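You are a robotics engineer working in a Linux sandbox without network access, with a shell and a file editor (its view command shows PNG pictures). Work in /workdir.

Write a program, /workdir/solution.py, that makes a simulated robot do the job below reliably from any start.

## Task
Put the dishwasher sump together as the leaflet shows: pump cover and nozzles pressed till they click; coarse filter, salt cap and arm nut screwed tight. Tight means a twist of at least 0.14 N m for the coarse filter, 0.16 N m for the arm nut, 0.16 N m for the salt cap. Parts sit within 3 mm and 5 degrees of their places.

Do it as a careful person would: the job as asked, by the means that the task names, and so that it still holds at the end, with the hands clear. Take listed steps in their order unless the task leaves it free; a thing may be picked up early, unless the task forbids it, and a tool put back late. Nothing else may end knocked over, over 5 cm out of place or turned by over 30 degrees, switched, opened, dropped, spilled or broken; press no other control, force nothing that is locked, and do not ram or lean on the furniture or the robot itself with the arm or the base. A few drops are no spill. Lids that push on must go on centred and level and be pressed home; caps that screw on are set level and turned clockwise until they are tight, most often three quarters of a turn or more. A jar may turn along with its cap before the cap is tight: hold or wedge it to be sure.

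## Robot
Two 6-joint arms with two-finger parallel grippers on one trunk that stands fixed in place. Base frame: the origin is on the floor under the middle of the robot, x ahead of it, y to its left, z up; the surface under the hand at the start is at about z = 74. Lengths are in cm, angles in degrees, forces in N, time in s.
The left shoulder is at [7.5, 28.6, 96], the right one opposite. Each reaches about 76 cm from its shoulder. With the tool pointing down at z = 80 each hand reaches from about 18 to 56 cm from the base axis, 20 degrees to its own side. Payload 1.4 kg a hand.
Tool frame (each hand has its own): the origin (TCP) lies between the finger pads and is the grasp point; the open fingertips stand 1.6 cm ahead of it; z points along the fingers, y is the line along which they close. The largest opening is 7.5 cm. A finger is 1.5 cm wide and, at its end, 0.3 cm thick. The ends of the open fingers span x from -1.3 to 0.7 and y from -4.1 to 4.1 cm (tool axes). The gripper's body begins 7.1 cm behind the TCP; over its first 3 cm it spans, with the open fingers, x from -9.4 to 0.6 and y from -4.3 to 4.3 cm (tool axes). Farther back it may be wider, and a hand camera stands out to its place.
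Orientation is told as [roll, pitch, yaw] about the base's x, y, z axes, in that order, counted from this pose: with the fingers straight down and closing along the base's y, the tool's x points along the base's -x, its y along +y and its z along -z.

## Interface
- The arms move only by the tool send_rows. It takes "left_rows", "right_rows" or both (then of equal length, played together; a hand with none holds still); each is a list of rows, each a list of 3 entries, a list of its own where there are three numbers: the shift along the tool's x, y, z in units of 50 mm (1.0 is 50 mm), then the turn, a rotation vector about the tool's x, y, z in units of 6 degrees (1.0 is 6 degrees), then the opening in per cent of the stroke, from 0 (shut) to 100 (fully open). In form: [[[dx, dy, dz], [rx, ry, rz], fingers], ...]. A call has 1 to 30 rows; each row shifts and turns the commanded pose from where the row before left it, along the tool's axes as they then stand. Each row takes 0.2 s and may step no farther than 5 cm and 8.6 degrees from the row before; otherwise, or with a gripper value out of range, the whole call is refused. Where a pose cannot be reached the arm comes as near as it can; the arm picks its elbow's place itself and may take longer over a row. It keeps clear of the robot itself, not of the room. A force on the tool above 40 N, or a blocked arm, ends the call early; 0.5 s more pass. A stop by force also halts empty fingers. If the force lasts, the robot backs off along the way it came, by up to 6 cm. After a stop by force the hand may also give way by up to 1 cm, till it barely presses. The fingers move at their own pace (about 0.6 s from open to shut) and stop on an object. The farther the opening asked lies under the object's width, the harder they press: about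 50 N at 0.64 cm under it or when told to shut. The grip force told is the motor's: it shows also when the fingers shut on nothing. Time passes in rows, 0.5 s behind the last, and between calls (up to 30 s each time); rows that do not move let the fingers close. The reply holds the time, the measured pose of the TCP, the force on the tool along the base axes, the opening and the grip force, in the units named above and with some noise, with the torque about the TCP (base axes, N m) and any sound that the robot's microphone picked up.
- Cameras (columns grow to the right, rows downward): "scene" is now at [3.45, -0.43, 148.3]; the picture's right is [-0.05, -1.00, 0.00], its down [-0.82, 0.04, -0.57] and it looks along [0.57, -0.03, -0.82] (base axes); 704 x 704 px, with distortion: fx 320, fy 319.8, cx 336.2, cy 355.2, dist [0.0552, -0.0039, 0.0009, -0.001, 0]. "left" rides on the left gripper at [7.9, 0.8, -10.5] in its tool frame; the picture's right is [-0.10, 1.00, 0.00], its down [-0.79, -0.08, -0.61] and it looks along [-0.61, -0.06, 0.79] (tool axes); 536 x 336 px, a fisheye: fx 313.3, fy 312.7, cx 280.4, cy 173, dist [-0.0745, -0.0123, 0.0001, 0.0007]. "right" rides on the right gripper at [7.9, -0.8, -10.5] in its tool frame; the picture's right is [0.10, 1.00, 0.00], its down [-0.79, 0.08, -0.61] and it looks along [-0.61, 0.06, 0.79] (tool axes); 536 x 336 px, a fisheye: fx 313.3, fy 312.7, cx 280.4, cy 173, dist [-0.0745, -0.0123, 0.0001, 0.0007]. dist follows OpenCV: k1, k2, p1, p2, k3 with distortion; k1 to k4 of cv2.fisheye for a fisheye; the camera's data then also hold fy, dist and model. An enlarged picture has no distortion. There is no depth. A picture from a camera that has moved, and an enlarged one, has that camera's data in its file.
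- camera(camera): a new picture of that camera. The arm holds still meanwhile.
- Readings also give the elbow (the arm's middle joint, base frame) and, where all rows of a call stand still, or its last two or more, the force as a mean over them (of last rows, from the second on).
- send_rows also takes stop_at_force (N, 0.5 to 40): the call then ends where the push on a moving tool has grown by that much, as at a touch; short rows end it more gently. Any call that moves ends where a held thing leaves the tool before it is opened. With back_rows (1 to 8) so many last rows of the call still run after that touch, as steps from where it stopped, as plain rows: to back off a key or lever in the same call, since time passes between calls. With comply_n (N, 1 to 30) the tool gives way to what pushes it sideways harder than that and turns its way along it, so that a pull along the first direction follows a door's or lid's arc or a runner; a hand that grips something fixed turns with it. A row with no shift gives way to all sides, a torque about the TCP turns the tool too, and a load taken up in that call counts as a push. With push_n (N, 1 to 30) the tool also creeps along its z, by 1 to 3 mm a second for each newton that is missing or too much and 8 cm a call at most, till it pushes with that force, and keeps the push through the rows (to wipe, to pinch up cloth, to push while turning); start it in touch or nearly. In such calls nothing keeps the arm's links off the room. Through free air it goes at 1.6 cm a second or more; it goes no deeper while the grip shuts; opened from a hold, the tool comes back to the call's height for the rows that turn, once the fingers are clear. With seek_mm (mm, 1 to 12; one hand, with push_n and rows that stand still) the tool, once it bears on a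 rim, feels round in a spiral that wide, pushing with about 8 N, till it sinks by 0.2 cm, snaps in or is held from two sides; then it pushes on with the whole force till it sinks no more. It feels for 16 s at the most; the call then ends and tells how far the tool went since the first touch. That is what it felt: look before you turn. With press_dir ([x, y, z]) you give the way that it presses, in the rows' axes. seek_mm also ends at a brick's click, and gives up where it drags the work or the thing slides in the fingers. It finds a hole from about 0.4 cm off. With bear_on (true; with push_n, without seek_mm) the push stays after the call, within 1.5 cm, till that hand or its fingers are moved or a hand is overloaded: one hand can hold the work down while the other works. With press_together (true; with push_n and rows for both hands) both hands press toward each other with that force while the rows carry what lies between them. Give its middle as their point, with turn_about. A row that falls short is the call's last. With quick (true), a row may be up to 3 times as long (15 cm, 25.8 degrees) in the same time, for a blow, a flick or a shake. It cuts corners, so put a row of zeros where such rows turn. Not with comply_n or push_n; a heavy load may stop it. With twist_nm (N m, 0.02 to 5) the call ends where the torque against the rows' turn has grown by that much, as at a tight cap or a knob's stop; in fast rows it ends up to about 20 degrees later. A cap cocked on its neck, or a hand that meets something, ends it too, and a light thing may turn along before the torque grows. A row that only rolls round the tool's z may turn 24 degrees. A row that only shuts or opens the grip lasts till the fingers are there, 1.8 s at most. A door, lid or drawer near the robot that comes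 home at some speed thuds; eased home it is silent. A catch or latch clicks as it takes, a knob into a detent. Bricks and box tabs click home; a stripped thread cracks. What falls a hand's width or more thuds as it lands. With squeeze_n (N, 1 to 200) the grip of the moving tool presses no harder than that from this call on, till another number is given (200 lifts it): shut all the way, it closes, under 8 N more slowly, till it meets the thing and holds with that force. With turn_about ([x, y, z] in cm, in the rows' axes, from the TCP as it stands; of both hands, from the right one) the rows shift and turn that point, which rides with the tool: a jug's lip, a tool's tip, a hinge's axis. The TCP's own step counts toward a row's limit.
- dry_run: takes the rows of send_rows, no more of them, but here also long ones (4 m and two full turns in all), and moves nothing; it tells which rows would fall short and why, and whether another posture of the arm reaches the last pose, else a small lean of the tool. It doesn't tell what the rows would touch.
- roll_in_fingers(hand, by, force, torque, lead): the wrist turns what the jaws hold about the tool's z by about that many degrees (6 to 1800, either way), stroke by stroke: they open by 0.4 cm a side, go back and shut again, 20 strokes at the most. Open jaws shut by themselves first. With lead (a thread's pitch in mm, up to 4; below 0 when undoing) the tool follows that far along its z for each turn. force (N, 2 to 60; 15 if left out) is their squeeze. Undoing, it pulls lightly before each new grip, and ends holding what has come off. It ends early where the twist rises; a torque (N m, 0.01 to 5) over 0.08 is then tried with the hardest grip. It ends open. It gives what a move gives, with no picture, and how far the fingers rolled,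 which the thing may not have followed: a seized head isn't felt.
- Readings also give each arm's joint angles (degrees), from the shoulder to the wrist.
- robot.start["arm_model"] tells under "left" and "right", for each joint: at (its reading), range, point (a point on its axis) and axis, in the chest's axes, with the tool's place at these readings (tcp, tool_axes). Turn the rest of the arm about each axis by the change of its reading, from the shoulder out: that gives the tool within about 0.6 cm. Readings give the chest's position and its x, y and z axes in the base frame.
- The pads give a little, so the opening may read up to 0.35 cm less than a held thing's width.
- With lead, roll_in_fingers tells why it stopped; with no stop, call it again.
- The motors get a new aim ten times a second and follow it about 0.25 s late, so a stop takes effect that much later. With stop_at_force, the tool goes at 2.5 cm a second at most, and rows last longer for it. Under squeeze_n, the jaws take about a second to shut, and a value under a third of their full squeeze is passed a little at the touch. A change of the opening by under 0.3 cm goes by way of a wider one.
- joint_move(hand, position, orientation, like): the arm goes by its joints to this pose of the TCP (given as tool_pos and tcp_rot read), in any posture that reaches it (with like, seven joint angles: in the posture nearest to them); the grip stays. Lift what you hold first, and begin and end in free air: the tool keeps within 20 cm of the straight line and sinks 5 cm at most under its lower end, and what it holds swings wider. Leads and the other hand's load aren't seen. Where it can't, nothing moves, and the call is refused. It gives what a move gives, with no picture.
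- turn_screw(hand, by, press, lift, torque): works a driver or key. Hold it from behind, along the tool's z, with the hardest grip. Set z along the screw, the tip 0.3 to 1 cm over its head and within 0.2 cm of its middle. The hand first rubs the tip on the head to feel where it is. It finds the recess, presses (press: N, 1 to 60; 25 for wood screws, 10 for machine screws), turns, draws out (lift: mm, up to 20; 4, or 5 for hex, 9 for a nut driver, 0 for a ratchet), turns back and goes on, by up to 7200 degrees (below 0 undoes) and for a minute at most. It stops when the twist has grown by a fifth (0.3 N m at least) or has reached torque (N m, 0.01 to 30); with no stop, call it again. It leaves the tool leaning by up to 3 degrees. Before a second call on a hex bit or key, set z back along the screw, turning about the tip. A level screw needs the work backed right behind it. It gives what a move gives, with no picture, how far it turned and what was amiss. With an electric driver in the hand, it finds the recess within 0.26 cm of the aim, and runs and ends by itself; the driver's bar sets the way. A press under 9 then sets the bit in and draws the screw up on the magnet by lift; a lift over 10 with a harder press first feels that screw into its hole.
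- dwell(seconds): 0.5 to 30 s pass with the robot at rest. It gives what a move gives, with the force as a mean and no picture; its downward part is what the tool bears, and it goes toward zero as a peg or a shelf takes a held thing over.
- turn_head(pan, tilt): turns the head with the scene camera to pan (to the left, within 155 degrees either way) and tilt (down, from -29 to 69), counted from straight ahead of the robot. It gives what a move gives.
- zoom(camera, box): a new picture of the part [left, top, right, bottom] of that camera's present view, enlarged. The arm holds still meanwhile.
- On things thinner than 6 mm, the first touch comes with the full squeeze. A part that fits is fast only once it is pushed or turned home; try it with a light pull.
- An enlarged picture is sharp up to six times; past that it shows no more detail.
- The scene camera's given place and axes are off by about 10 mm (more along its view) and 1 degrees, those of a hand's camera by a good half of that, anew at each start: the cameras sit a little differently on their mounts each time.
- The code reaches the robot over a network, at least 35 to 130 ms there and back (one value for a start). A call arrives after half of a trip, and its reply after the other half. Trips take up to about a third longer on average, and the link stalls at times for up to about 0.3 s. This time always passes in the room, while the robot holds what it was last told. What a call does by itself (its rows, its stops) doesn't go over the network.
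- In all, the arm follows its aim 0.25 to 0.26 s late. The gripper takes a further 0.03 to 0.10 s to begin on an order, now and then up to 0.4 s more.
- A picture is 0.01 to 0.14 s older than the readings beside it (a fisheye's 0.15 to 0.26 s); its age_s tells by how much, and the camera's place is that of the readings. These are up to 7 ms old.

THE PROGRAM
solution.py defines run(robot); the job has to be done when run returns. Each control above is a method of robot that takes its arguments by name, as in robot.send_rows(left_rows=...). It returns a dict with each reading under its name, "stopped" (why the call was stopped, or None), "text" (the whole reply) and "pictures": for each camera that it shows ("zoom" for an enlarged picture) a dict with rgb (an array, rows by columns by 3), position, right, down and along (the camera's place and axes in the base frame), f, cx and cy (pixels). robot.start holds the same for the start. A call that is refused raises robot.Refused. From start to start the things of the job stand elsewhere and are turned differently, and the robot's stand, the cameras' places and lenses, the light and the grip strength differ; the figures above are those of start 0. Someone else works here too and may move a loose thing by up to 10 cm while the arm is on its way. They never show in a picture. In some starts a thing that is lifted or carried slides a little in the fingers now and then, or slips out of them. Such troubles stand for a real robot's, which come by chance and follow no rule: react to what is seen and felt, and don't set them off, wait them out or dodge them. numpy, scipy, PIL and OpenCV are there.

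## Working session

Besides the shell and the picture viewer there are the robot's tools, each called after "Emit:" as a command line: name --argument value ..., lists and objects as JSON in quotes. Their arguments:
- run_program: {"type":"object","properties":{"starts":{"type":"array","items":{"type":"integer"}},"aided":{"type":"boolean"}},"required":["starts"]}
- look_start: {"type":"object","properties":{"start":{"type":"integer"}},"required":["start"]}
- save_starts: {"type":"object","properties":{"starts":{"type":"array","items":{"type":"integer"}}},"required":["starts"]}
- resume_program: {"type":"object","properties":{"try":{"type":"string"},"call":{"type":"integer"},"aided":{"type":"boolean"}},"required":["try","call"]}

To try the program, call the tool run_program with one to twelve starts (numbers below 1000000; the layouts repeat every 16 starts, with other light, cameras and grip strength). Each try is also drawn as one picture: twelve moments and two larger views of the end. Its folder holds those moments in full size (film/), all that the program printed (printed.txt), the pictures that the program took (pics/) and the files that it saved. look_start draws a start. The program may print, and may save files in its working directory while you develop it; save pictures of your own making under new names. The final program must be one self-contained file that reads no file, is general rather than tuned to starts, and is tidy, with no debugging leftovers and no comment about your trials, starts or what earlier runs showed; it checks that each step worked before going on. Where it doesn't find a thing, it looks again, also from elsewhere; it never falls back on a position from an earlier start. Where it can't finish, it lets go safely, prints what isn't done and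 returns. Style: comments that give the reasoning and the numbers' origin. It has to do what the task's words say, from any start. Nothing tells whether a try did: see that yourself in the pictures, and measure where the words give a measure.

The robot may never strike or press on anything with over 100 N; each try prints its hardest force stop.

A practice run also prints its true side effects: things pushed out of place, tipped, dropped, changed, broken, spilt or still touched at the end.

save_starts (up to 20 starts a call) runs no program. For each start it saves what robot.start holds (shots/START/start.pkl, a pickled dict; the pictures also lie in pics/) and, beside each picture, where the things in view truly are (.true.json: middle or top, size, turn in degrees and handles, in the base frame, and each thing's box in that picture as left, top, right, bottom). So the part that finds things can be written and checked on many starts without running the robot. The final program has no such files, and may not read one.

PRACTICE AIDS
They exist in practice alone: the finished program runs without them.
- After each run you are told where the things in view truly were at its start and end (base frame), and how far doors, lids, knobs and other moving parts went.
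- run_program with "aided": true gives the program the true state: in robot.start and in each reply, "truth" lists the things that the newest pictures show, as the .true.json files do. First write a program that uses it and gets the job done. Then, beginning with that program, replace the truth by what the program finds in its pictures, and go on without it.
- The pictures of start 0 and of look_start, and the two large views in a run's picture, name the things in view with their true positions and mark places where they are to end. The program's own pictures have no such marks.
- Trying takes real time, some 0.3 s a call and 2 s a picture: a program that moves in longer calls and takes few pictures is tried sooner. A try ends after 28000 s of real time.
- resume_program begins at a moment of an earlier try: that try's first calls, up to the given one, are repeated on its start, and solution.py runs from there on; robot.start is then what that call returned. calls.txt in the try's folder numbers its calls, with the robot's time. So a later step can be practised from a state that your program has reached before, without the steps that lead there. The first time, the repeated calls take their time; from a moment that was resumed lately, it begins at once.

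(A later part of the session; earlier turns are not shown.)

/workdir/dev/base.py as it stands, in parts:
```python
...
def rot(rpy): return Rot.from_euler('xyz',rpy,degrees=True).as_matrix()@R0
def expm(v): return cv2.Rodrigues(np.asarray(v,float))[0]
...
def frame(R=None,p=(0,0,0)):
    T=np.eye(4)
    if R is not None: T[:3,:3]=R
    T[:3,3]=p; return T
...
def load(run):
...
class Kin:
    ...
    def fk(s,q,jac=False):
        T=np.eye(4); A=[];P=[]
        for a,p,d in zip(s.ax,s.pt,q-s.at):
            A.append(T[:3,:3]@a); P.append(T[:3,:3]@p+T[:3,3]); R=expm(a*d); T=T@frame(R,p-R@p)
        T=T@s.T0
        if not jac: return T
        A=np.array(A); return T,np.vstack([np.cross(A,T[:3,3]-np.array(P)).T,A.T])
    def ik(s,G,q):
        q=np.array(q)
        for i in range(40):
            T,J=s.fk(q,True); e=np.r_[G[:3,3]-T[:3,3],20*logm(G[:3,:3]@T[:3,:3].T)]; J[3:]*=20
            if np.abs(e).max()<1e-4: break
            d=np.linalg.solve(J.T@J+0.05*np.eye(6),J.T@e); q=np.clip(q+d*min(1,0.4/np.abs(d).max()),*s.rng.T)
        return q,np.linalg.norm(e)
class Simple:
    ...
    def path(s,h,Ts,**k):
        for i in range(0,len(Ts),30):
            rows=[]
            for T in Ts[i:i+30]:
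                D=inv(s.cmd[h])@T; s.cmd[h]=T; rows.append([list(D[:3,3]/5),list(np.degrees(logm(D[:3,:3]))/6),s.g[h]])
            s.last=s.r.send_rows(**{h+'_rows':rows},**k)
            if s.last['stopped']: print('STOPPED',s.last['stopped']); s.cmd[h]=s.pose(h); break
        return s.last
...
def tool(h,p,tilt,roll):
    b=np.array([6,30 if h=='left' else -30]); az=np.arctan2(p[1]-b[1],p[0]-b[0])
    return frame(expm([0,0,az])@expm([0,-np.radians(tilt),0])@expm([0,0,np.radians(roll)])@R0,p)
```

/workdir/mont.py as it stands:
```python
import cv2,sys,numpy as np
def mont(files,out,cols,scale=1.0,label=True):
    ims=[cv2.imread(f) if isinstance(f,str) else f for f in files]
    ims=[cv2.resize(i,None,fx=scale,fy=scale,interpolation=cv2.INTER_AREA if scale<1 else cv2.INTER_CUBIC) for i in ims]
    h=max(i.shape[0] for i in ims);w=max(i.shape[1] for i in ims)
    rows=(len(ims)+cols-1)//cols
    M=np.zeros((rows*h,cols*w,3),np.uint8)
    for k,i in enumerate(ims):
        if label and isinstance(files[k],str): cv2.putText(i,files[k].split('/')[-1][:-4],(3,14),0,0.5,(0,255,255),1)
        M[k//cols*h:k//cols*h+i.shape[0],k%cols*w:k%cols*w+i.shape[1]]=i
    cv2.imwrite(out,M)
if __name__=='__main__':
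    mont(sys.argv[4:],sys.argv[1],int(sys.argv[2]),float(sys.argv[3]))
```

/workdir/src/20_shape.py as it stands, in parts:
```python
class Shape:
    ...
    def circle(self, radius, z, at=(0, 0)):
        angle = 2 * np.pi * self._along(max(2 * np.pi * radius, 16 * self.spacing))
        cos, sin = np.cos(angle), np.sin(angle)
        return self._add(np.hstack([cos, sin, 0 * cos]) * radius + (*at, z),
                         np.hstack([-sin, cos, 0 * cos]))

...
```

```bash
cd /workdir && cat runs/011_start6/printed.txt | cut -c1-220
```

```text
left mount 0.918
right mount 0.896
survey peg board 0.92 (array([ 37.16, -37.56,  74.  ]), 88)
survey flat sieve 0.773 (array([34.02,  9.8 , 74.1 ]), -107)
survey fine filter 0.82 (array([60.97, 12.19, 74.  ]), 0)
survey coarse filter 0.726 (array([50.39, 18.42, 74.  ]), 128)
survey nozzle arm 0.913 (array([ 55.37, -36.15,  74.  ]), 57)
survey pump cover 0.768 (array([58.36, 20.95, 74.  ]), 71)
survey salt cap 0.69 (array([ 62.53, -54.51,  74.  ]), 0)
survey pump impeller 0.825 (array([ 39.98, -30.46,  75.3 ]), 0)
survey arm nut 0.866 (array([ 39.54, -41.06,  75.3 ]), 0)
survey valve ball 0.983 (array([ 39.34, -45.65,  75.1 ]), 0)
survey thrust ring 0.883 (array([ 39.72, -35.84,  75.3 ]), 0)
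survey yellow nozzle 1 0.856 (array([ 33.3 , -34.92,  74.6 ]), 0)
survey yellow nozzle 2 0.823 (array([ 33.09, -39.91,  74.6 ]), 0)
survey green nozzle 1 0.809 (array([ 32.88, -44.88,  74.6 ]), 0)
survey green nozzle 2 0.778 (array([ 33.5 , -29.92,  74.6 ]), 0)
  sight sump 0.914 1100 [ 1.28  1.24  0.34  1.56 -1.57 -2.16]
  sight sump 0.908 1205 [ 0.21  0.2   0.41  0.42 -0.23 -0.26]
CK 14 valve ball t=53 cpu=23
PLAN valve ball 5.2 18.0
  sight valve ball 0.952 71 [ 0.88 -1.26  0.11 -0.27 -0.32  0.02]
  sight valve ball 0.951 71 [-0.02 -0.08  0.04 -0.01 -0.03 -0.  ]
  at grasp [ 0.18 -0.05  0.1  -0.14 -0.5  -0.02] 31.94
  shut [ 0.16 -0.08  0.11 -0.01 -0.44  0.01] 1.6 58.6
  load valve ball 0.94 40 [ 0.06  0.   -0.07 -0.01  0.43  0.02] 1.6
  load valve ball 0.973 40 [ 0.01  0.   -0.03 -0.01  0.15  0.03] 1.6
  sight sump 0.792 751 [-0.12  0.24  0.14  0.14  0.16  0.06]
  near [-0.51  0.29  0.62  1.04  1.13 -0.33] [-0.7 -1.2  1. ]
  load valve ball 0.959 19 [-0.02  0.    0.04 -0.   -0.19  0.01] 1.6
  sight sump 0.789 588 [-0.05  0.01  0.08 -0.02 -0.   -0.05]
  settled [-0.11 -0.06  0.17 -0.44  0.13  0.21] [ 0.8  1.7 -0.4]
  through [ 0.05  0.05 -0.04 -0.1  -0.28  0.19] [ 0.1 -1.2  1.8]
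  down [ 0.08  0.02 -0.   -0.09 -0.28  0.19] [1.7 1.3 0.7]
  press [44.76  1.89 77.76] [1.96 1.35 0.91] [-0.18 -0.03 -0.17 -0.21  0.27  0.09]
  load valve ball 0.972 19 [-0.01  0.    0.02 -0.   -0.1   0.01] 1.6
  sight sump 0.812 560 [ 0.06 -0.03 -0.05  0.23 -0.01  0.04]
  final [ 0.04  0.06 -0.01 -0.28 -0.36  0.15]
CK 47 valve ball down t=101 cpu=29
  sight sump 0.819 795 [ 0.03 -0.07  0.02  0.07  0.03 -0.12]
SEATED valve ball 0.857 [-0.   -0.02 -0.2   0.12 -0.01  0.  ] [([45.4, 2.5, 76.5], [75.2, 77.7], 17, 42.0)]
CK 52 pump impeller t=106 cpu=31
PLAN pump impeller 2.051 27.0
  sight pump impeller 0.808 252 [ 0.29 -0.32 -0.01  0.2  -0.04  0.01]
  sight pump impeller 0.696 252 [-0.   -0.06 -0.    0.05 -0.09 -0.  ]
  at grasp [ 0.    0.02 -0.04  0.11 -0.06  0.1 ] 25.34
  shut [-0.03 -0.01 -0.05  0.11  0.14 -0.01] 1.25 58.6
  load pump impeller 0.634 201 [-0.06  0.01  0.   -0.12  1.39  0.1 ] 1.25
  load pump impeller 0.602 201 [ 0.01  0.   -0.02  0.16 -0.02 -0.16] 1.25
  sight sump 0.713 662 [-0.09  0.11  0.21 -0.19  0.8   0.01]
  near [-0.13 -0.08  2.2  -0.27 -0.08 -0.02] [-6.3 -4.2 -0.4]
  load pump impeller 0.623 201 [-0.    0.    0.01  0.04  0.05 -0.04] 1.25
  sight sump 0.779 588 [-0.03  0.05 -0.06  0.49 -0.43  0.15]
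  settled [ 0.15  0.1   2.13  0.27 -0.16 -0.05] [-2.9 -2.1  0.2]
  through [ 0.28  0.19  1.88  0.46 -0.39  0.06] [ 0.2 -0.2  0.7]
  down [ 0.59  0.48  1.62  1.03 -1.09  0.08] [0.8 0.5 3.1]
  press [50.69  1.26 79.57] [0.35 0.32 3.1 ] [-0.42 -0.2  -1.27 -0.69  1.01  0.11]
  load pump impeller 0.621 201 [-0.   -0.    0.   -0.01  0.03  0.01] 1.25
  sight sump 0.793 539 [ 0.05 -0.04 -0.01  0.28  0.03 -0.03]
  final [ 0.54  0.54  1.59  0.75 -1.09  0.11]
CK 81 pump impeller down t=143 cpu=38
  sight sump 0.741 723 [ 0.04 -0.03  0.15  0.21 -0.12 -0.01]
SEATED pump impeller 0.369 [ 0.07 -0.14  0.05 -2.3  -1.02  0.02] [([52.0, 2.7, 77.7], [76.3, 79.2], 13, -52.0)]
  sight sump 0.885 1094 [ 0.53 -1.43  0.77 -3.53 -0.45 -0.82]
  sight sump 0.88 1198 [-0.07  0.14  0.3   0.61  0.07 -0.07]
CK 91 pump cover t=160 cpu=42
PLAN pump cover 1.826 24.0
  sight pump cover 0.772 302 [ 0.72  1.01 -0.08  0.54 -0.8  10.98]
  sight pump cover 0.743 300 [-0.01  0.26 -0.04  0.43 -0.31  7.05]
  at grasp [ 0.15  0.05  0.12 -0.12 -0.13  0.12] 45.426
  shut [ 0.15  0.05  0.19 -0.03 -0.23  0.15] 3.5 59.2
  load pump cover 0.631 248 [-0.02  0.02 -0.02  0.91 -0.3   2.62] 3.5
  load pump cover 0.776 249 [ 0.   -0.    0.    0.17  0.07  0.23] 3.5
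  sight sump 0.73 864 [ 0.05  0.08  0.26 -0.58  0.08 -0.44]
  near [-0.39  0.07  1.57  0.13  0.75  0.1 ] [ 4.7 -3.2  1.1]
  load pump cover 0.76 248 [ 0.    0.   -0.   -0.01 -0.02 -0.01] 3.5
  sight sump 0.748 816 [-0.28  0.21 -0.05  0.45  0.64 -0.04]
  settled [ 0.23 -0.05  1.4  -0.18 -0.56 -0.05] [ 3.1 -2.3  3.9]
  through [ 0.32 -0.13  1.28 -0.24 -0.96 -0.12] [ 3.9 -2.7  5.2]
  down [ 0.52 -0.11  1.18 -0.3  -1.35 -0.09] [-4.   3.1  7. ]
  press [50.74  1.15 80.75] [-1.43  1.4   4.79] [-1.42  0.68 -2.66  1.91  3.97 -0.24]
  press [51.01  1.14 80.5 ] [ 1.42 -0.9   8.41] [-1.7   0.69 -3.41  1.68  4.66 -0.31]
  press [51.1   1.14 80.39] [ 0.18  0.02 11.9 ] [-1.79  0.69 -4.3   1.66  5.16 -0.3 ]
  press [51.13  1.15 80.29] [-4.05  1.79 14.8 ] [-1.82  0.68 -5.2   1.66  5.26 -0.2 ]
  press [51.16  1.15 80.18] [-5.36  3.2  16.67] [-1.85  0.68 -6.09  1.2   5.44 -0.1 ]
  press [51.17  1.18 80.12] [-7.75  4.09 19.09] [-1.86  0.65 -6.77  1.03  5.53  0.01]
  load pump cover 0.78 250 [-0.   -0.    0.    0.32 -0.41  0.87] 3.5
  sight sump 0.796 744 [ 0.16 -0.07 -0.44 -0.1   0.01  0.28]
  final [ 0.98  0.04  1.03  0.79 -3.25 -1.61]
CK 129 pump cover down t=208 cpu=50
  sight sump 0.841 832 [ 0.12  0.12  0.43  0.17 -0.47 -0.02]
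SEATED pump cover 0.474 [ 0.29  0.21  1.45  3.05 -6.84  1.86] [([51.9, 2.1, 78.3], [76.1, 80.4], 11, -82.0)]
CK 134 flat sieve t=216 cpu=52
PLAN flat sieve 2.32 27.0
  sight flat sieve 0.848 1127 [-0.37 -0.29  1.37  0.03 -0.9  -0.58]
  sight flat sieve 0.847 1112 [-0.13 -0.16 -0.    0.02 -0.43 -0.37]
  at grasp [-0.05 -0.05  0.05 -0.21 -0.14  0.02] 25.347
  shut [ 0.01 -0.13  0.13 -0.21 -0.14  0.02] 5.78 58.9
  load flat sieve 0.854 1021 [-0.11 -0.08 -0.03 -0.73  0.12  0.4 ] 5.78
  load flat sieve 0.84 1023 [ 0.   -0.01 -0.    0.14  0.12  0.01] 5.78
  sight sump 0.532 1576 [ 0.25  0.05  0.57  0.23 -1.88 -0.51]
  near [-0.33  0.29  7.59  0.85  1.28 -0.14] [ 2.3 -0.7  0.2]
  load flat sieve 0.831 1018 [-0.    0.01 -0.   -0.03 -0.07 -0.01] 5.78
  sight sump 0.537 1526 [ 0.43 -0.11  0.47 -0.69 -2.18 -0.45]
  settled [ 0.01  0.03  8.22  0.21 -0.1   0.11] [-6.6  5.4 -2.8]
  through [ 0.09  0.    7.69 -0.04 -0.42  0.19] [ 3.3 -2.1 -0.1]
  near [ 0.14 -0.03  5.2  -0.34 -0.83  0.18] [1.  0.3 0.8]
  load flat sieve 0.827 1002 [ 0.   -0.01  0.    0.03  0.06 -0.01] 5.78
  sight sump 0.539 1446 [ 0.47 -0.24  0.42 -0.71 -2.75 -0.58]
  settled [ 0.02 -0.03  4.   -0.01 -0.12  0.01] [-0.3  0.8 -1. ]
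  through [ 0.08 -0.07  3.34  0.05 -0.06  0.11] [ 3.7 -1.9  0.4]
  down [ 0.27 -0.03  1.02  0.08 -0.61  0.18] [ 3.8 -3.9  2.9]
  press [47.7  -4.87 82.22] [ 0.16 -0.39  2.75] [ 0.11 -0.28 -0.85 -0.45  0.04 -0.33]
  load flat sieve 0.854 982 [ 0.    0.   -0.01  0.06  0.02  0.04] 5.78
  sight sump 0.573 1316 [ 0.13 -0.11  0.37 -0.27 -0.78  0.08]
  final [0.14 0.01 0.67 0.33 0.16 0.03]
CK 168 flat sieve down t=268 cpu=63
  sight sump 0.671 1714 [ 0.12  0.05  0.19 -0.02 -0.22 -0.57]
SEATED flat sieve 0.828 [-0.01 -0.06  0.36  2.42 -0.06  0.63] [([49.0, -4.1, 80.2], [79.2, 81.2], 2, -89.0)]
CK 173 fine filter t=275 cpu=65
PLAN fine filter 3.95 33.0
  sight fine filter 0.852 433 [ 0.1   0.34  0.42  0.33 -0.48 -0.02]
  sight fine filter 0.812 429 [ 0.1   0.23  0.11  0.12 -0.38 -0.02]
  at grasp [-0.03 -0.02  0.03 -0.09 -0.17 -0.2 ] 46.084
  shut [-0.02 -0.02 -0.06  0.01  0.11 -0.18] 5.59 58.5
  load fine filter 0.754 386 [-0.06 -0.04  0.01 -0.07 -0.12  0.09] 5.59
  load fine filter 0.75 386 [ 0.02  0.   -0.03 -0.07  0.1   0.07] 5.59
  sight sump 0.64 774 [ 0.09  0.13  0.1   0.11 -0.15 -0.22]
  near [-0.37 -0.05  5.41  0.26  0.4  -0.29] [ 3.6 -1.5  1.2]
  load fine filter 0.757 385 [ 0.01  0.   -0.03 -0.05  0.09  0.05] 5.59
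  sight sump 0.611 762 [-0.08 -0.02 -0.03  0.34  0.51 -0.13]
  settled [-0.09  0.08  5.17  0.14  0.31 -0.13] [0.9 0.2 0.1]
  through [-0.08  0.06  4.78 -0.15  0.06  0.05] [ 1.2 -1.5  0.6]
  near [-0.01  0.02  1.84 -0.21 -0.18 -0.01] [0.8 0.  0.5]
  load fine filter 0.737 360 [-0.02 -0.    0.03  0.05 -0.11 -0.06] 5.59
  sight sump 0.583 689 [ 0.13  0.02  0.09  0.12 -0.39 -0.43]
  settled [-0.03  0.01  0.97 -0.1   0.06  0.13] [-3.   2.2 -0.9]
  through [0.   0.06 0.67 0.03 0.07 0.18] [-3.6  2.3  2.6]
  down [ 0.03  0.05  0.69 -0.04 -0.01  0.18] [ 1.4 -0.4  2.6]
  press [47.41 -4.66 82.64] [-2.48  1.93  2.89] [ 0.52 -0.39 -0.47 -0.36 -1.02 -0.32]
  load fine filter 0.725 356 [-0.    0.    0.01 -0.04  0.07  0.04] 5.59
  sight sump 0.537 681 [ 0.03 -0.05 -0.07 -0.16 -0.13  0.  ]
  final [0.02 0.04 0.65 0.05 0.01 0.16]
CK 209 fine filter down t=330 cpu=76
  sight sump 0.667 866 [ 0.02 -0.01  0.1  -0.01 -0.17  0.06]
SEATED fine filter 0.745 [ 0.02  0.24  0.64  2.07 -0.32 -0.01] [([48.7, -4.5, 78.8], [75.6, 81.9], 2, -79.0)]
CK 214 coarse filter t=340 cpu=77
Traceback (most recent call last):
  File "solution.py", line 7, in run
    pl=planned(a,k,k.pose,J.models(k),J.sump.pose@upright(*s)); note('PLAN',n,pl.cost,np.arccos(-pl.grasp[2,2])/DEG); J.pick(a,k,pl)
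                                                                                                 ~~~~~~~~^^^^^
TypeError: 'NoneType' object is not subscriptable
```

```bash
cd /workdir && sed -n '18,200p' runs/011_start7/printed.txt | cut -c1-200 | grep -v "load \|survey"
```

```text
  sight sump 0.918 1130 [-0.62 -0.92 -0.9  -1.39  2.86  0.09]
  sight sump 0.909 1206 [ 0.25 -0.31 -0.04 -0.33 -0.18 -0.14]
CK 14 valve ball t=46 cpu=19
PLAN valve ball 5.347 21.0
  sight valve ball 0.955 71 [ 0.12  0.76 -0.43  0.36  0.33  0.01]
  sight valve ball 0.951 71 [-0.04  0.18  0.01  0.01  0.01  0.  ]
  at grasp [ 0.04 -0.06  0.08 -0.22  0.02  0.09] 34.54
  shut [ 0.13 -0.03  0.11  0.01 -0.23 -0.4 ] 1.59 58.9
  sight sump 0.825 717 [ 0.01 -0.11  0.    0.03 -0.11  0.13]
  near [-0.02  0.47  0.58  0.89 -0.09 -0.56] [0.7 1.7 1.4]
  sight sump 0.833 589 [ 0.01 -0.06  0.02  0.15  0.07 -0.12]
  settled [ 0.11  0.03  0.55  0.03 -0.29  0.31] [ 0.7  1.6 -0.5]
  through [ 0.39  0.24  0.44  0.54 -0.84  0.31] [-0.1  0.1 -0.1]
  down [ 0.21  0.09  0.4   0.22 -0.53  0.24] [-2.  -0.4 -0.9]
  press [45.06  2.54 78.12] [ 0.03  0.61 -0.17] [ 0.08  0.    0.1   0.17 -0.39 -0.04]
  press [45.07  2.55 78.11] [-0.8  -0.38  0.2 ] [ 0.07 -0.01 -0.15  0.13 -0.29 -0.04]
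  press [45.14  2.58 78.11] [-0.79 -0.43  0.62] [ 0.   -0.04 -0.33 -0.03 -0.14 -0.07]
  sight sump 0.833 574 [ 0.09 -0.12 -0.02  0.03  0.01 -0.17]
  final [ 0.21  0.27  0.37  0.41 -0.84  0.44]
CK 49 valve ball down t=98 cpu=26
  sight sump 0.82 797 [ 0.01  0.01  0.05 -0.03 -0.19 -0.09]
SEATED valve ball 0.907 [-0.    0.   -0.23 -0.01 -0.02 -0.  ] [([45.4, 2.5, 76.5], [75.0, 77.9], 35, 45.0)]
CK 54 pump impeller t=104 cpu=28
PLAN pump impeller 2.556 30.0
  sight pump impeller 0.849 198 [ 0.1   0.17 -0.35 -0.17  0.05 -0.  ]
  sight pump impeller 0.676 252 [ 0.02 -0.02 -0.1  -0.06 -0.21 -0.02]
  at grasp [ 0.02  0.02 -0.02 -0.25  0.12  0.09] 29.771
  shut [ 0.02  0.03 -0.04 -0.05  0.02 -0.21] 1.26 58.8
  sight sump 0.798 715 [-0.05  0.29 -0.17 -0.27  0.3   0.02]
  near [-0.17  0.04  2.07  0.29  0.33 -0.31] [-4.2 -3.4  0.3]
  sight sump 0.795 643 [-0.03  0.1  -0.11  0.17 -0.17  0.05]
  settled [0.   0.03 1.75 0.09 0.15 0.03] [-2.6 -2.  -0.2]
  through [ 0.08  0.07  1.38 -0.06  0.07 -0.08] [0.2 0.2 0.6]
  down [ 0.1   0.04  0.23 -0.1  -0.07 -0.02] [0.9 1.2 1. ]
  press [50.57  1.64 78.18] [0.77 0.11 0.51] [-0.11 -0.02 -0.4  -0.08 -0.08  0.18]
  press [50.6   1.64 77.9 ] [0.01 0.01 0.58] [-0.14 -0.02 -0.45 -0.03 -0.17  0.18]
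  press [50.62  1.67 77.85] [-1.17 -1.19  1.71] [-0.16 -0.05 -0.72 -0.08 -0.08  0.18]
  sight sump 0.757 601 [ 0.05 -0.01 -0.01  0.12 -0.09  0.03]
  final [ 0.13  0.1  -0.15 -0.67  0.09  0.07]
CK 81 pump impeller down t=140 cpu=35
  sight sump 0.788 777 [ 0.05  0.01 -0.05  0.12 -0.01 -0.01]
SEATED pump impeller 0.74 [-0.05 -0.01 -0.1  -0.08  0.23  0.  ] [([51.2, 1.8, 76.2], [75.2, 77.2], 0, -71.0)]
  !! ['left hand out of reach, approached as far as the arm can: row 16 (row 16: joint 4 at its end (1 is at the shoulder); short by 0.7 cm and 1.0 degrees)']
  sight sump 0.896 1240 [ 1.17  0.07  0.35  1.33 -1.98 -0.82]
  sight sump 0.893 1182 [-0.   -0.18  0.3  -0.06 -0.22  0.62]
CK 91 pump cover t=157 cpu=40
PLAN pump cover 2.227 27.0
  sight pump cover 0.812 291 [ 0.43  0.37 -0.47  0.41 -0.1   6.11]
  sight pump cover 0.773 290 [-0.08 -0.17 -0.17  0.12  0.2  -7.5 ]
  at grasp [ 0.18 -0.06  0.22 -0.1  -0.44 -0.09] 45.269
  shut [ 0.25  0.01  0.28 -0.1  -0.44  0.01] 3.48 59.3
  sight sump 0.732 806 [ 0.01  0.05  0.19 -0.3   0.24  0.14]
  near [-1.16  0.1   0.71  0.23  1.69 -0.15] [ 3.8 -2.9  0.7]
  sight sump 0.795 722 [ 0.08 -0.02  0.05  0.12 -0.48 -0.04]
  settled [-0.06  0.1   1.23  0.03  0.32 -0.02] [-4.9  2.7 -0.4]
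  through [ 0.13 -0.08  1.15 -0.29 -0.2  -0.09] [ 1.3 -0.6  0.7]
  down [ 0.1  -0.11  0.73 -0.29 -0.19 -0.09] [ 0.4 -0.6  0.5]
  press [50.78  1.8  80.26] [-0.15 -0.04  0.53] [ 0.23  0.42 -0.15  0.27 -0.31  0.82]
  press [50.92  1.77 80.08] [ 0.22 -0.99  4.01] [ 0.09  0.45 -0.97  0.34 -0.    0.77]
  press [50.95  1.74 80.03] [-2.35  0.64  6.73] [ 0.06  0.48 -1.92  0.33  0.1   0.87]
  press [51.07  1.71 79.97] [-1.96  0.23  9.92] [-0.06  0.52 -2.86  0.22  0.49  1.12]
  press [51.18  1.66 79.9 ] [-3.67  1.36 11.97] [-0.17  0.57 -3.79  0.38  0.8   1.22]
  press [51.48  1.45 79.85] [-5.9   2.66 14.96] [-0.47  0.78 -4.74  0.5   1.61  1.53]
  press [51.56  1.43 79.78] [-7.06  3.2  18.9 ] [-0.55  0.8  -5.67  0.31  1.9   1.53]
  sight sump 0.786 735 [ 0.07  0.12 -0.24  0.05  0.32  0.72]
  final [ 0.97 -0.64  0.5  -0.4  -0.51 -2.21]
CK 131 pump cover down t=207 cpu=47
  sight sump 0.834 814 [-0.06 -0.09  0.34  0.03 -0.3  -0.22]
SEATED pump cover 0.287 [ 0.17 -0.32 -0.31  4.37 -3.14 -0.66] [([52.1, 1.0, 77.5], [74.8, 80.3], 18, -84.0)]
CK 136 flat sieve t=216 cpu=50
PLAN flat sieve 2.749 30.0
  sight flat sieve 0.838 1128 [-0.51 -0.01  1.18  0.01  0.27  0.07]
  sight flat sieve 0.843 1112 [-0.01 -0.04  0.    0.05  0.27 -0.03]
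  at grasp [-0.   -0.02  0.04  0.14 -0.38  0.16] 26.553
  shut [-0.   -0.02  0.05  0.   -0.27  0.16] 5.77 59.3
  sight sump 0.606 1694 [-0.   -0.17  0.15 -0.29 -0.22  0.49]
  near [-0.75  0.15  7.86  0.54  1.21 -0.31] [ 5.9 -4.6 -0.1]
  sight sump 0.492 1577 [-0.06 -0.09 -0.03 -0.06  0.48  0.36]
  settled [-0.03  0.01  8.22  0.09  0.08 -0.16] [ 2.  -1.7 -0.1]
  through [ 0.02  0.02  7.65 -0.01 -0.09 -0.05] [0.8 0.2 0. ]
  near [-0.06 -0.02  4.78 -0.1  -0.22 -0.13] [-3.7  3.7 -0.9]
  sight sump 0.556 1371 [ 0.19  0.    0.04 -0.29 -0.5   0.13]
  settled [ 0.06 -0.01  3.92 -0.14  0.09  0.05] [ 1.2 -0.6  0.3]
  through [-0.04 -0.04  3.35 -0.03 -0.24  0.02] [-1.4  0.7 -0.4]
  down [ 0.02  0.    0.34 -0.27 -0.49  0.09] [ 0.3 -0.8 -0.7]
  press [47.86 -4.13 81.5 ] [ 0.38 -0.4  -0.25] [ 0.42  0.18  0.34 -0.24 -0.79  0.78]
  press [47.97 -4.14 81.38] [-1.96  1.03  1.68] [ 0.31  0.19 -0.26 -0.29 -0.54  0.67]
  press [47.99 -4.16 81.35] [-0.2  -1.    3.07] [ 0.29  0.21 -0.52 -0.24 -0.45  0.77]
  sight sump 0.597 1184 [ 0.02 -0.05 -0.01 -0.44  0.06  0.26]
  final [ 0.16 -0.02  0.23  0.18 -0.8  -0.12]
CK 181 flat sieve down t=278 cpu=62
  sight sump 0.584 1556 [-0.1  -0.08  0.07  0.12  0.45 -0.14]
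SEATED flat sieve 0.809 [ 0.07  0.06  0.11  1.21  0.5  -0.17] [([49.1, -3.9, 80.0], [79.2, 80.7], 1, -90.0)]
CK 186 fine filter t=287 cpu=65
PLAN fine filter 6.785 36.0
  sight fine filter 0.833 406 [ 0.09  0.09  0.25 -0.29 -0.26  0.02]
  sight fine filter 0.801 429 [-0.16  0.08 -0.23 -0.01  0.08  0.01]
  at grasp [ 0.02  0.02  0.01 -0.16 -0.08 -0.12] 49.126
  shut [-0.07  0.   -0.01 -0.05 -0.01 -0.06] 5.59 58.9
  sight sump 0.602 799 [-0.02 -0.11 -0.07 -0.04  0.37  0.29]
  near [-0.08  0.35  5.92  0.03 -0.07 -0.08] [ 3.5 -2.  -0.1]
  sight sump 0.614 761 [ 0.   -0.04  0.03 -0.06  0.04  0.1 ]
  settled [-0.02 -0.    5.36 -0.07  0.01  0.15] [-1.8  1.4 -0.2]
  through [ 0.09 -0.15  5.12 -0.19 -0.25  0.23] [-1.4  2.9  2.8]
  near [ 0.14 -0.19  4.85 -0.97 -1.15  0.26] [-5.   4.1 15.5]
  sight sump 0.634 718 [-0.09 -0.06 -0.24  0.16  0.28 -0.01]
  !! ['stops so far: 1', 'stopped in row 2 (left hand): the arm was blocked; the commanded pose is now the measured one']
  !! ['stops so far: 1']
  settled [ 1.75 -1.16  3.68 -2.88 -3.62  1.03] [-3.2  1.9  7.7]
  !! ['stops so far: 1']
  through [ 1.77 -1.18  3.65 -3.01 -3.77  1.04] [-2.5  1.8 11.6]
  !! ['stops so far: 1']
  down [ 1.78 -1.18  3.63 -3.01 -3.77  1.04] [-2.   3.1 11.2]
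  !! ['stops so far: 1']
  press [49.11 -4.81 85.36] [-1.94  2.2  11.69] [-1.34  0.94 -3.53  2.84  3.59 -0.84]
Traceback (most recent call last):
  File "solution.py", line 8, in run
    J.lower(a,pl.seat,gates); a.press(f,0); J.align(a,.3); note('  final',offset(a.pose@a.hold,pl.seat)*U); checkpoint(J,n+' down'); J.let_go(a,pl.seat)
                                            ~~~~~~~^^^^^^
  File "/workdir/src/90_job.py", line 61, in align
    raise Mishap(f"the {arm.load.name} is no longer in the fingers")
lib.Mishap: the fine filter is no longer in the fingers
```

```bash
cd /workdir/runs/011_start6 && python ../../mont.py ../../tmp/m.png 3 0.75 fit_0056_019*.jpg fit_0068_024* fit_0069_025* fit_0069_026* fit_0080_027* fit_0086_032* && python -c "
import cv2;print(cv2.imread('../../tmp/m.png').shape)"
```

```text
(804, 1206, 3)
```

View /workdir/tmp/m.png

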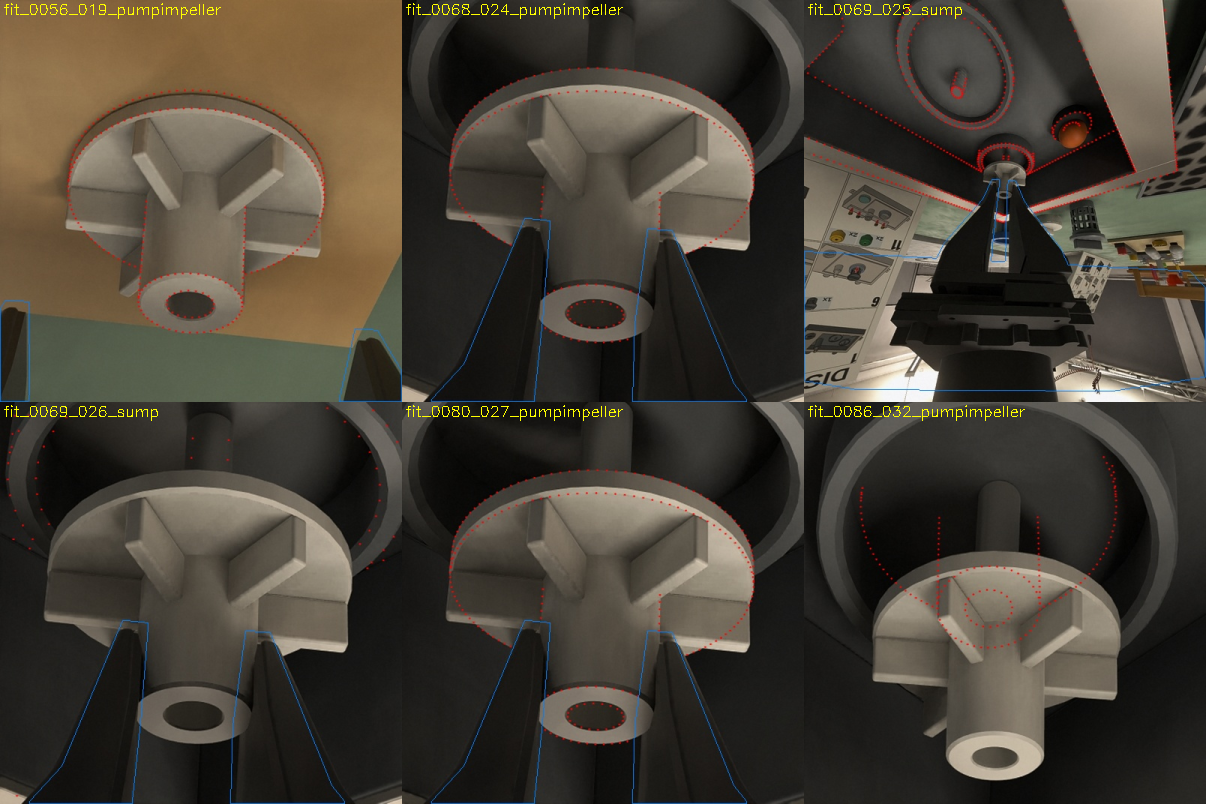

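```bash
cd /workdir && cat > tmp/j.py <<'E'
import sys; sys.path.insert(0,'/workdir/dev')
from base import *
run,h,a,b=sys.argv[1],sys.argv[2],int(sys.argv[3]),int(sys.argv[4])
L=load(run); st=L[0][3]; K=Kin(st,h)
pose=lambda r: frame(rot(r[h+'_tcp_rot']),r[h+'_tool_pos'])
qof=lambda r: np.radians(r[h+'_joint angles'])[[0,1,3,4,5,6]]
aim=pose(st); pq=None
for n,name,k,r in L[1:]:
    if name=='send_rows' and h+'_rows' in k:
        for row in k[h+'_rows']: aim=aim@frame(expm(np.radians(row[1])*6),np.array(row[0])*5)
        if r['stopped'] or 'out of reach' in r['text']: aim=pose(r)
    if h+'_tool_pos' not in r: continue
    q,_=K.ik(pose(r),qof(r)); qc,_=K.ik(aim,q)
    if a<=n<=b and pq is not None:
        print(n,name[:4],len(k.get(h+'_rows',[])),'t%.1f'%r['time_s'],'dcmd',np.degrees(qc-pqc),'dq',np.degrees(q-pq),'err',np.degrees(qc-q))
    pq,pqc=q,qc
E
python tmp/j.py runs/011_start6 right 52 86 | cut -c1-200
```

```text
53 send 17 t83.6 dcmd [-40.18 -36.88  68.22 -40.55  -6.12 -19.29] dq [-40.14 -37.97  67.76 -39.66  -5.92 -19.25] err [ 0.06  0.48  0.19 -0.52 -0.05  0.07]
55 send 2 t85.3 dcmd [-0.68  3.55  0.59 -4.19 -0.43 -0.56] dq [-0.53  3.66  0.64 -4.21 -0.26 -0.46] err [-0.08  0.37  0.14 -0.5  -0.21 -0.03]
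57 send 2 t87.0 dcmd [-0.08  1.79  0.64 -2.49 -0.02 -0.08] dq [-0.07  1.63  0.59 -2.42  0.07 -0.07] err [-0.09  0.53  0.19 -0.58 -0.31 -0.04]
58 send 1 t87.7 dcmd [-0.06  0.58  0.18 -0.65 -0.21 -0.02] dq [-0.31  0.86  0.09 -0.76 -0.56 -0.09] err [ 0.16  0.25  0.28 -0.47  0.04  0.03]
59 send 1 t88.5 dcmd [ 0.15 -0.09  0.11 -0.05  0.18  0.04] dq [ 0.2  -0.03  0.14 -0.31  0.15  0.08] err [ 0.12  0.19  0.25 -0.21  0.06 -0.02]
60 send 1 t89.2 dcmd [ 0.02 -0.07  0.01  0.17  0.07 -0.02] dq [ 0.   -0.05  0.1   0.05 -0.05 -0.08] err [ 0.13  0.17  0.16 -0.09  0.18  0.05]
61 send 1 t90.2 dcmd [-0. -0.  0. -0. -0. -0.] dq [-0.07  0.05 -0.14  0.29  0.01  0.03] err [ 0.2   0.12  0.3  -0.38  0.17  0.02]
62 send 5 t91.7 dcmd [-0.02 -4.68 -1.6   6.28 -0.   -0.02] dq [ 0.03 -4.16 -1.29  6.05 -0.06 -0.05] err [ 0.15 -0.39 -0.01 -0.14  0.23  0.05]
64 send 22 t97.6 dcmd [ 35.58  36.06 -63.64  26.11  -2.13  -3.64] dq [ 35.57  35.28 -64.01  26.39  -1.79  -3.51] err [ 0.17  0.39  0.36 -0.42 -0.11 -0.08]
67 send 3 t100.6 dcmd [-0.05  2.3  -0.27 -1.38 -0.46  0.22] dq [ 0.12  2.21  0.32 -1.63 -0.21  0.09] err [-0.    0.48 -0.23 -0.18 -0.36  0.05]
70 send 1 t102.9 dcmd [-0.01 -0.54  1.93 -2.08 -0.21 -0.02] dq [-0.08 -0.07  1.23 -1.55 -0.45 -0.06] err [ 0.07  0.01  0.47 -0.71 -0.12  0.09]
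71 send 1 t103.6 dcmd [-0.03 -0.08  0.21 -0.41 -0.04  0.03] dq [-0.05  0.01  0.32 -0.53 -0.08  0.04] err [ 0.09 -0.08  0.36 -0.6  -0.08  0.08]
72 send 1 t104.4 dcmd [ 0.01 -0.09 -0.01 -0.04  0.02 -0.  ] dq [-0.02 -0.   -0.02  0.02 -0.01 -0.01] err [ 0.11 -0.17  0.37 -0.66 -0.06  0.09]
73 send 1 t105.1 dcmd [ 0.02 -0.09 -0.   -0.06  0.02  0.01] dq [ 0.08 -0.06  0.37 -0.61  0.13  0.08] err [ 0.04 -0.19 -0.   -0.11 -0.17  0.02]
74 send 1 t105.9 dcmd [-0.04 -0.04 -0.26  0.37 -0.07 -0.04] dq [-0.04 -0.2   0.31 -0.1  -0.02 -0.03] err [ 0.04 -0.03 -0.57  0.37 -0.22  0.01]
75 send 1 t106.7 dcmd [-0.01  0.1  -0.48  0.45 -0.06 -0.02] dq [-0.01  0.03 -0.11  0.18 -0.   -0.01] err [ 0.04  0.04 -0.94  0.63 -0.27  0.  ]
76 send 1 t107.4 dcmd [-0.01  0.09 -0.41  0.32 -0.05 -0.01] dq [-0.05 -0.02 -1.02  0.74 -0.18  0.04] err [ 0.09  0.14 -0.33  0.21 -0.14 -0.06]
77 send 5 t109.0 dcmd [ 0.01  0.73  0.57 -1.3   0.02 -0.  ] dq [-0.02  0.33  0.11 -0.74 -0.07 -0.1 ] err [ 0.11  0.54  0.13 -0.35 -0.06  0.04]
78 send 3 t110.1 dcmd [ 0.01  0.97  0.61 -1.58  0.02 -0.  ] dq [ 0.06  0.39  0.23 -1.52  0.01  0.06] err [ 0.06  1.12  0.51 -0.41 -0.04 -0.03]
79 send 3 t111.3 dcmd [ 0. -0.  0. -0.  0. -0.] dq [-0.01  0.02 -0.04  0.02 -0.   -0.01] err [ 0.07  1.1   0.55 -0.43 -0.04 -0.02]
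82 send 2 t113.9 dcmd [-0.07 -1.1  -0.55  0.43  0.04  0.02] dq [-0.06 -0.14  0.11 -0.07  0.07 -0.05] err [ 0.06  0.14 -0.11  0.07 -0.07  0.05]
83 send 1 t114.9 dcmd [-0. -0.  0. -0. -0.  0.] dq [ 0.07 -0.    0.03 -0.03  0.04  0.06] err [-0.02  0.14 -0.14  0.1  -0.11 -0.02]
84 send 7 t116.8 dcmd [ 0.02 -3.91 -4.62  8.47  0.29 -0.01] dq [-0.13 -3.25 -4.79  8.75 -0.15 -0.12] err [ 0.13 -0.51  0.03 -0.18  0.33  0.09]
```

```bash
cd /workdir && cat > solution.py <<'E'
import sys; sys.path.insert(0,'/workdir/dev')
from base import *
def run(robot):
    S=Simple(robot); h='right'; K=S.kin[h]
    S.go('left',tool('left',[27,44,100],20,0))
    S.go(h,tool(h,[47,-14,92],20,0))
    q0,_=K.ik(S.cmd[h],S.q(h))
    go=lambda *ds: S.path(h,[K.fk(q0+np.radians(d)) for d in ds])
    for i in range(4): S.r.dwell(seconds=.5)
    sg=np.array([1,1,1,-1,1,1.])
    for d in np.r_[np.arange(0,2,.1),np.arange(2,-2,-.1),np.arange(-2,0.01,.1)]: go(d*sg)
    for d in (1,2,1,0,-2,0,3,0):
        go(d*sg)
        for i in range(4): S.r.dwell(seconds=.5)
    # slow ramps
    c=0
    for d in (2,4,2,0,-2,-4,-2,0):
        go(*[x*sg for x in np.linspace(c,d,11)[1:]]); c=d
        for i in range(2): S.r.dwell(seconds=.5)
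    # decaying dither
    rs=np.random.RandomState(0)
    for amp,n in ((1.5,8),(1.0,8),(1.0,14),(.7,6)):
      for t in range(8):
        d=rs.uniform(-2,2,6)
        go(d)
        go(*[d+sg*amp*(-1)**i*(1-i/n) for i in range(n+1)])
        S.r.dwell(seconds=.5)
E
```

```text
(no output)
```

Emit:
run_program --starts '[3]'

```text
start 3: the program ran to its end; ended at 295 s after 247 calls; force stops 0; side effects: none; picture: runs/012_start3/film.png
truly, at the start (base frame, cm): pump impeller middle [38.3, -30.4, 76.3], turned -84.0 degrees; valve ball middle [39.8, -45.5, 76.0], turned 6.0 degrees; flat sieve middle [38.2, 20.3, 76.0], turned -104.0 degrees; fine filter middle [60.7, 15.3, 77.0], turned -93.0 degrees; thrust ring middle [38.8, -35.8, 75.7], turned -84.0 degrees; nozzle arm middle [64.8, -34.7, 75.0], turned -86.0 degrees; pump cover middle [73.0, 21.4, 75.5], turned -105.0 degrees; coarse filter middle [56.6, 23.4, 77.6], turned -72.0 degrees; arm nut middle [39.3, -40.9, 76.0], turned -84.0 degrees; yellow nozzle middle [32.8, -40.7, 75.6], turned -84.0 degrees; green nozzle middle [31.8, -30.7, 75.6], turned -84.0 degrees; green nozzle middle [33.3, -45.7, 75.6], turned -84.0 degrees; yellow nozzle middle [32.3, -35.7, 75.6], turned -84.0 degrees; salt cap middle [66.6, -51.8, 74.9], turned -72.0 degrees; sieve rest middle [38.5, 21.5, 74.7], turned -104.0 degrees; peg board middle [36.5, -37.8, 74.9], turned -84.0 degrees
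truly, at the end (base frame, cm): pump impeller middle [38.3, -30.4, 76.3], turned -84.0 degrees; valve ball middle [39.8, -45.5, 76.0], turned 6.0 degrees; flat sieve middle [38.2, 20.3, 76.0], turned -104.0 degrees; fine filter middle [60.7, 15.3, 77.0], turned -93.0 degrees; thrust ring middle [38.8, -35.8, 75.7], turned -84.0 degrees; nozzle arm middle [64.8, -34.7, 75.0], turned -86.0 degrees; pump cover middle [73.0, 21.4, 75.5], turned -105.0 degrees; coarse filter middle [56.6, 23.4, 77.6], turned -72.0 degrees; arm nut middle [39.3, -40.9, 76.0], turned -84.0 degrees; yellow nozzle middle [32.8, -40.7, 75.6], turned -84.0 degrees; green nozzle middle [31.8, -30.7, 75.6], turned -84.0 degrees; green nozzle middle [33.3, -45.7, 75.6], turned -84.0 degrees; yellow nozzle middle [32.3, -35.7, 75.6], turned -84.0 degrees; salt cap middle [66.6, -51.8, 74.9], turned -72.0 degrees; marker ball middle [42.0, 55.0, 76.5], turned -90.0 degrees; brass thumb nut middle [44.5, 49.5, 75.7], turned -90.0 degrees
```

```bash
cd /workdir && cat > dev/plot.py <<'E'
import cv2,numpy as np
def plot(series,out,w=1300,h=170,marks=()):
    ims=[]
    for title,curves in series:
        im=np.full((h,w,3),255,np.uint8); al=np.concatenate([np.asarray(c) for c in curves]); lo,hi=al.min(),al.max()+1e-9
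        Y=lambda v:int(h-8-(v-lo)/(hi-lo)*(h-16))
        cv2.line(im,(0,Y(0)),(w,Y(0)),(200,200,200)) if lo<0<hi else 0
        for c,col in zip(curves,[(0,0,220),(200,0,0),(0,150,0),(0,0,0),(200,0,200),(0,150,200)]):
            P=np.array([(int(40+i*(w-50)/len(c)),Y(v)) for i,v in enumerate(c)]); cv2.polylines(im,[P],False,col,1,cv2.LINE_AA)
            for p in P: cv2.circle(im,tuple(p.tolist()),1,col,-1)
        cv2.putText(im,'%s  [%.2f .. %.2f]'%(title,lo,hi),(2,12),0,.45,(0,0,0)); im[-1]=0; ims.append(im)
    cv2.imwrite(out,np.vstack(ims))
E
cat > tmp/j2.py <<'E'
import sys; sys.path.insert(0,'/workdir/dev')
from base import *
from plot import plot
def series(run,h):
    L=load(run); st=L[0][3]; K=Kin(st,h)
    pose=lambda r: frame(rot(r[h+'_tcp_rot']),r[h+'_tool_pos'])
    qof=lambda r: np.radians(r[h+'_joint angles'])[[0,1,3,4,5,6]]
    aim=pose(st); out=[]
    for n,name,k,r in L[1:]:
        if name=='send_rows' and h+'_rows' in k:
            for row in k[h+'_rows']: aim=aim@frame(expm(np.radians(row[1])*6),np.array(row[0])*5)
            if r['stopped'] or 'out of reach' in r['text']: aim=pose(r)
        if h+'_tool_pos' not in r: continue
        q,_=K.ik(pose(r),qof(r)); qc,_=K.ik(aim,q); T,J=K.fk(q,True)
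        tau=J.T@np.r_[np.array(r.get(h+'_mean force') or r[h+'_ft_force'])/100,r[h+'_ft_torque']]
        out.append(dict(n=n,name=name,q=np.degrees(q),qc=np.degrees(qc),tau=tau,e=aim[:3,3]-pose(r)[:3,3],t=r['time_s']))
    return out
if __name__=='__main__':
    S=series(sys.argv[1],sys.argv[2]); S=[s for s in S if int(sys.argv[3])<=s['n']<=int(sys.argv[4])]
    q=np.array([s['q'] for s in S]); qc=np.array([s['qc'] for s in S])
    plot([('j%d'%j,[qc[:,j]-qc[0,j],q[:,j]-qc[0,j],qc[:,j]-q[:,j]] if len(sys.argv)<6 else [qc[:,j]-q[:,j]]) for j in range(6)],'tmp/m.png')
E
python tmp/j2.py runs/012_start3 right 2 150
```

```text
(no output)
```

View /workdir/tmp/m.png

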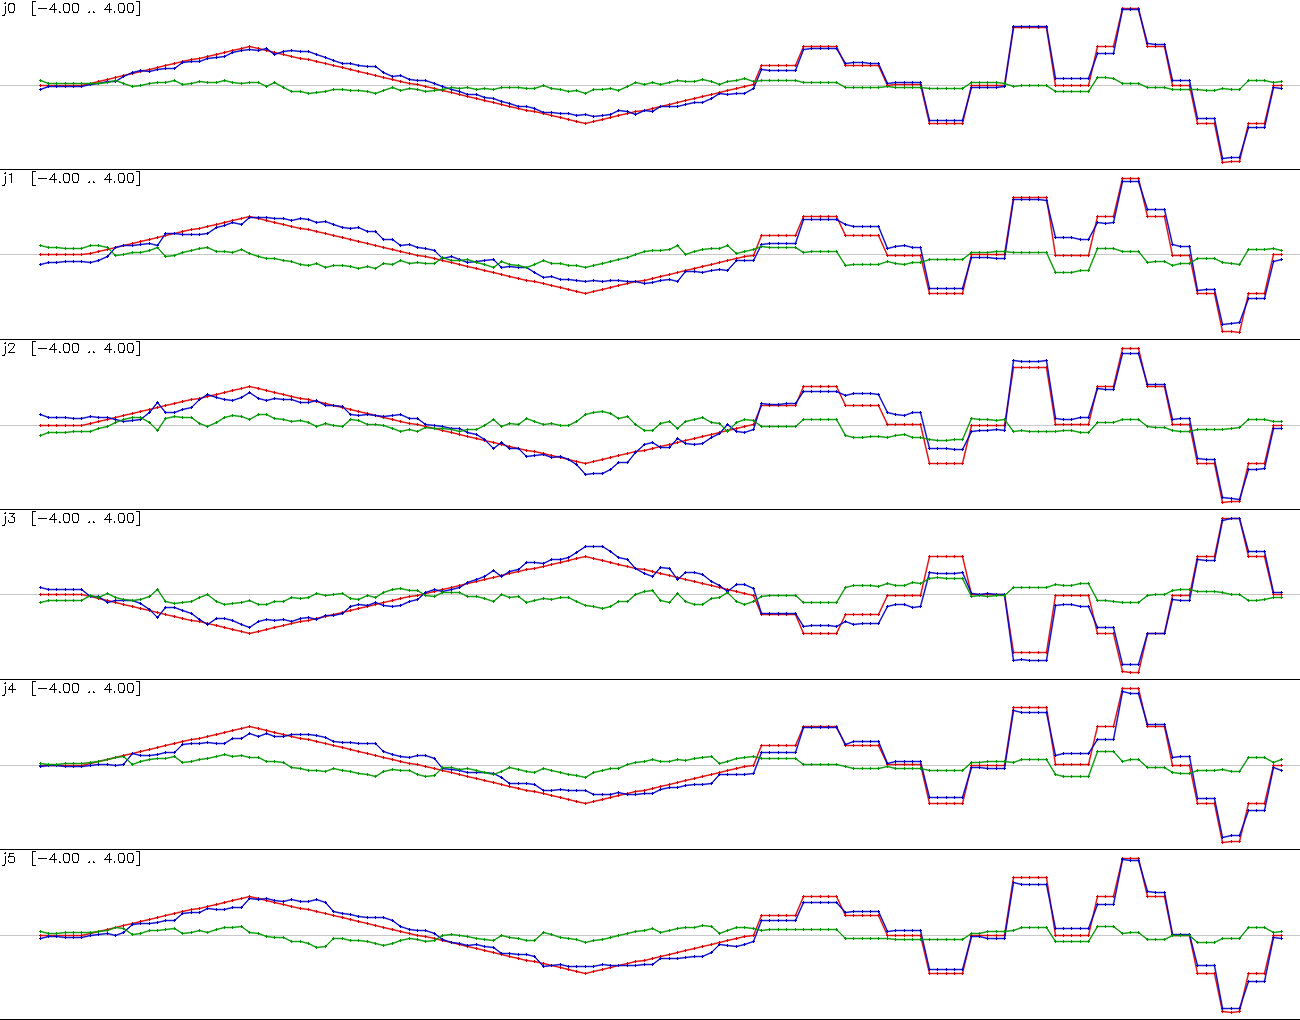

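```bash
cd /workdir && cat > tmp/j3.py <<'E'
import sys; sys.path.insert(0,'/workdir/tmp')
from j2 import *
S=series('runs/012_start3','right')[1:]
e=np.array([s['e'] for s in S]); tau=np.array([s['tau'] for s in S]); d=np.array([s['qc']-s['q'] for s in S])
mv=np.array([s['name']=='send_rows' for s in S])*.1
plot([('ex',[e[:,0],mv]),('ey',[e[:,1]]),('ez',[e[:,2]])]+[('err/tau j%d'%j,[d[:,j],-tau[:,j]/k*57.3]) for j,k in ((0,80),(1,80),(2,80),(3,20))],'tmp/m.png',1500,150)
for g in range(4):
    x=e[150+24*g:174+24*g]; print(g,x[0::3].mean(0),x[0::3].std(0),x[2::3].mean(0),x[2::3].std(0))
E
python tmp/j3.py
```

```text
0 [0.07 0.03 0.05] [0.11 0.17 0.34] [ 0.11 -0.04 -0.02] [0.06 0.06 0.06]
1 [ 0.19 -0.08 -0.01] [0.1  0.11 0.29] [ 0.17 -0.03  0.06] [0.02 0.04 0.07]
2 [ 0.11 -0.05  0.06] [0.15 0.2  0.26] [ 0.13 -0.05  0.01] [0.04 0.02 0.06]
3 [ 0.09 -0.09 -0.05] [0.11 0.14 0.28] [ 0.14 -0.1   0.08] [0.04 0.06 0.09]
```

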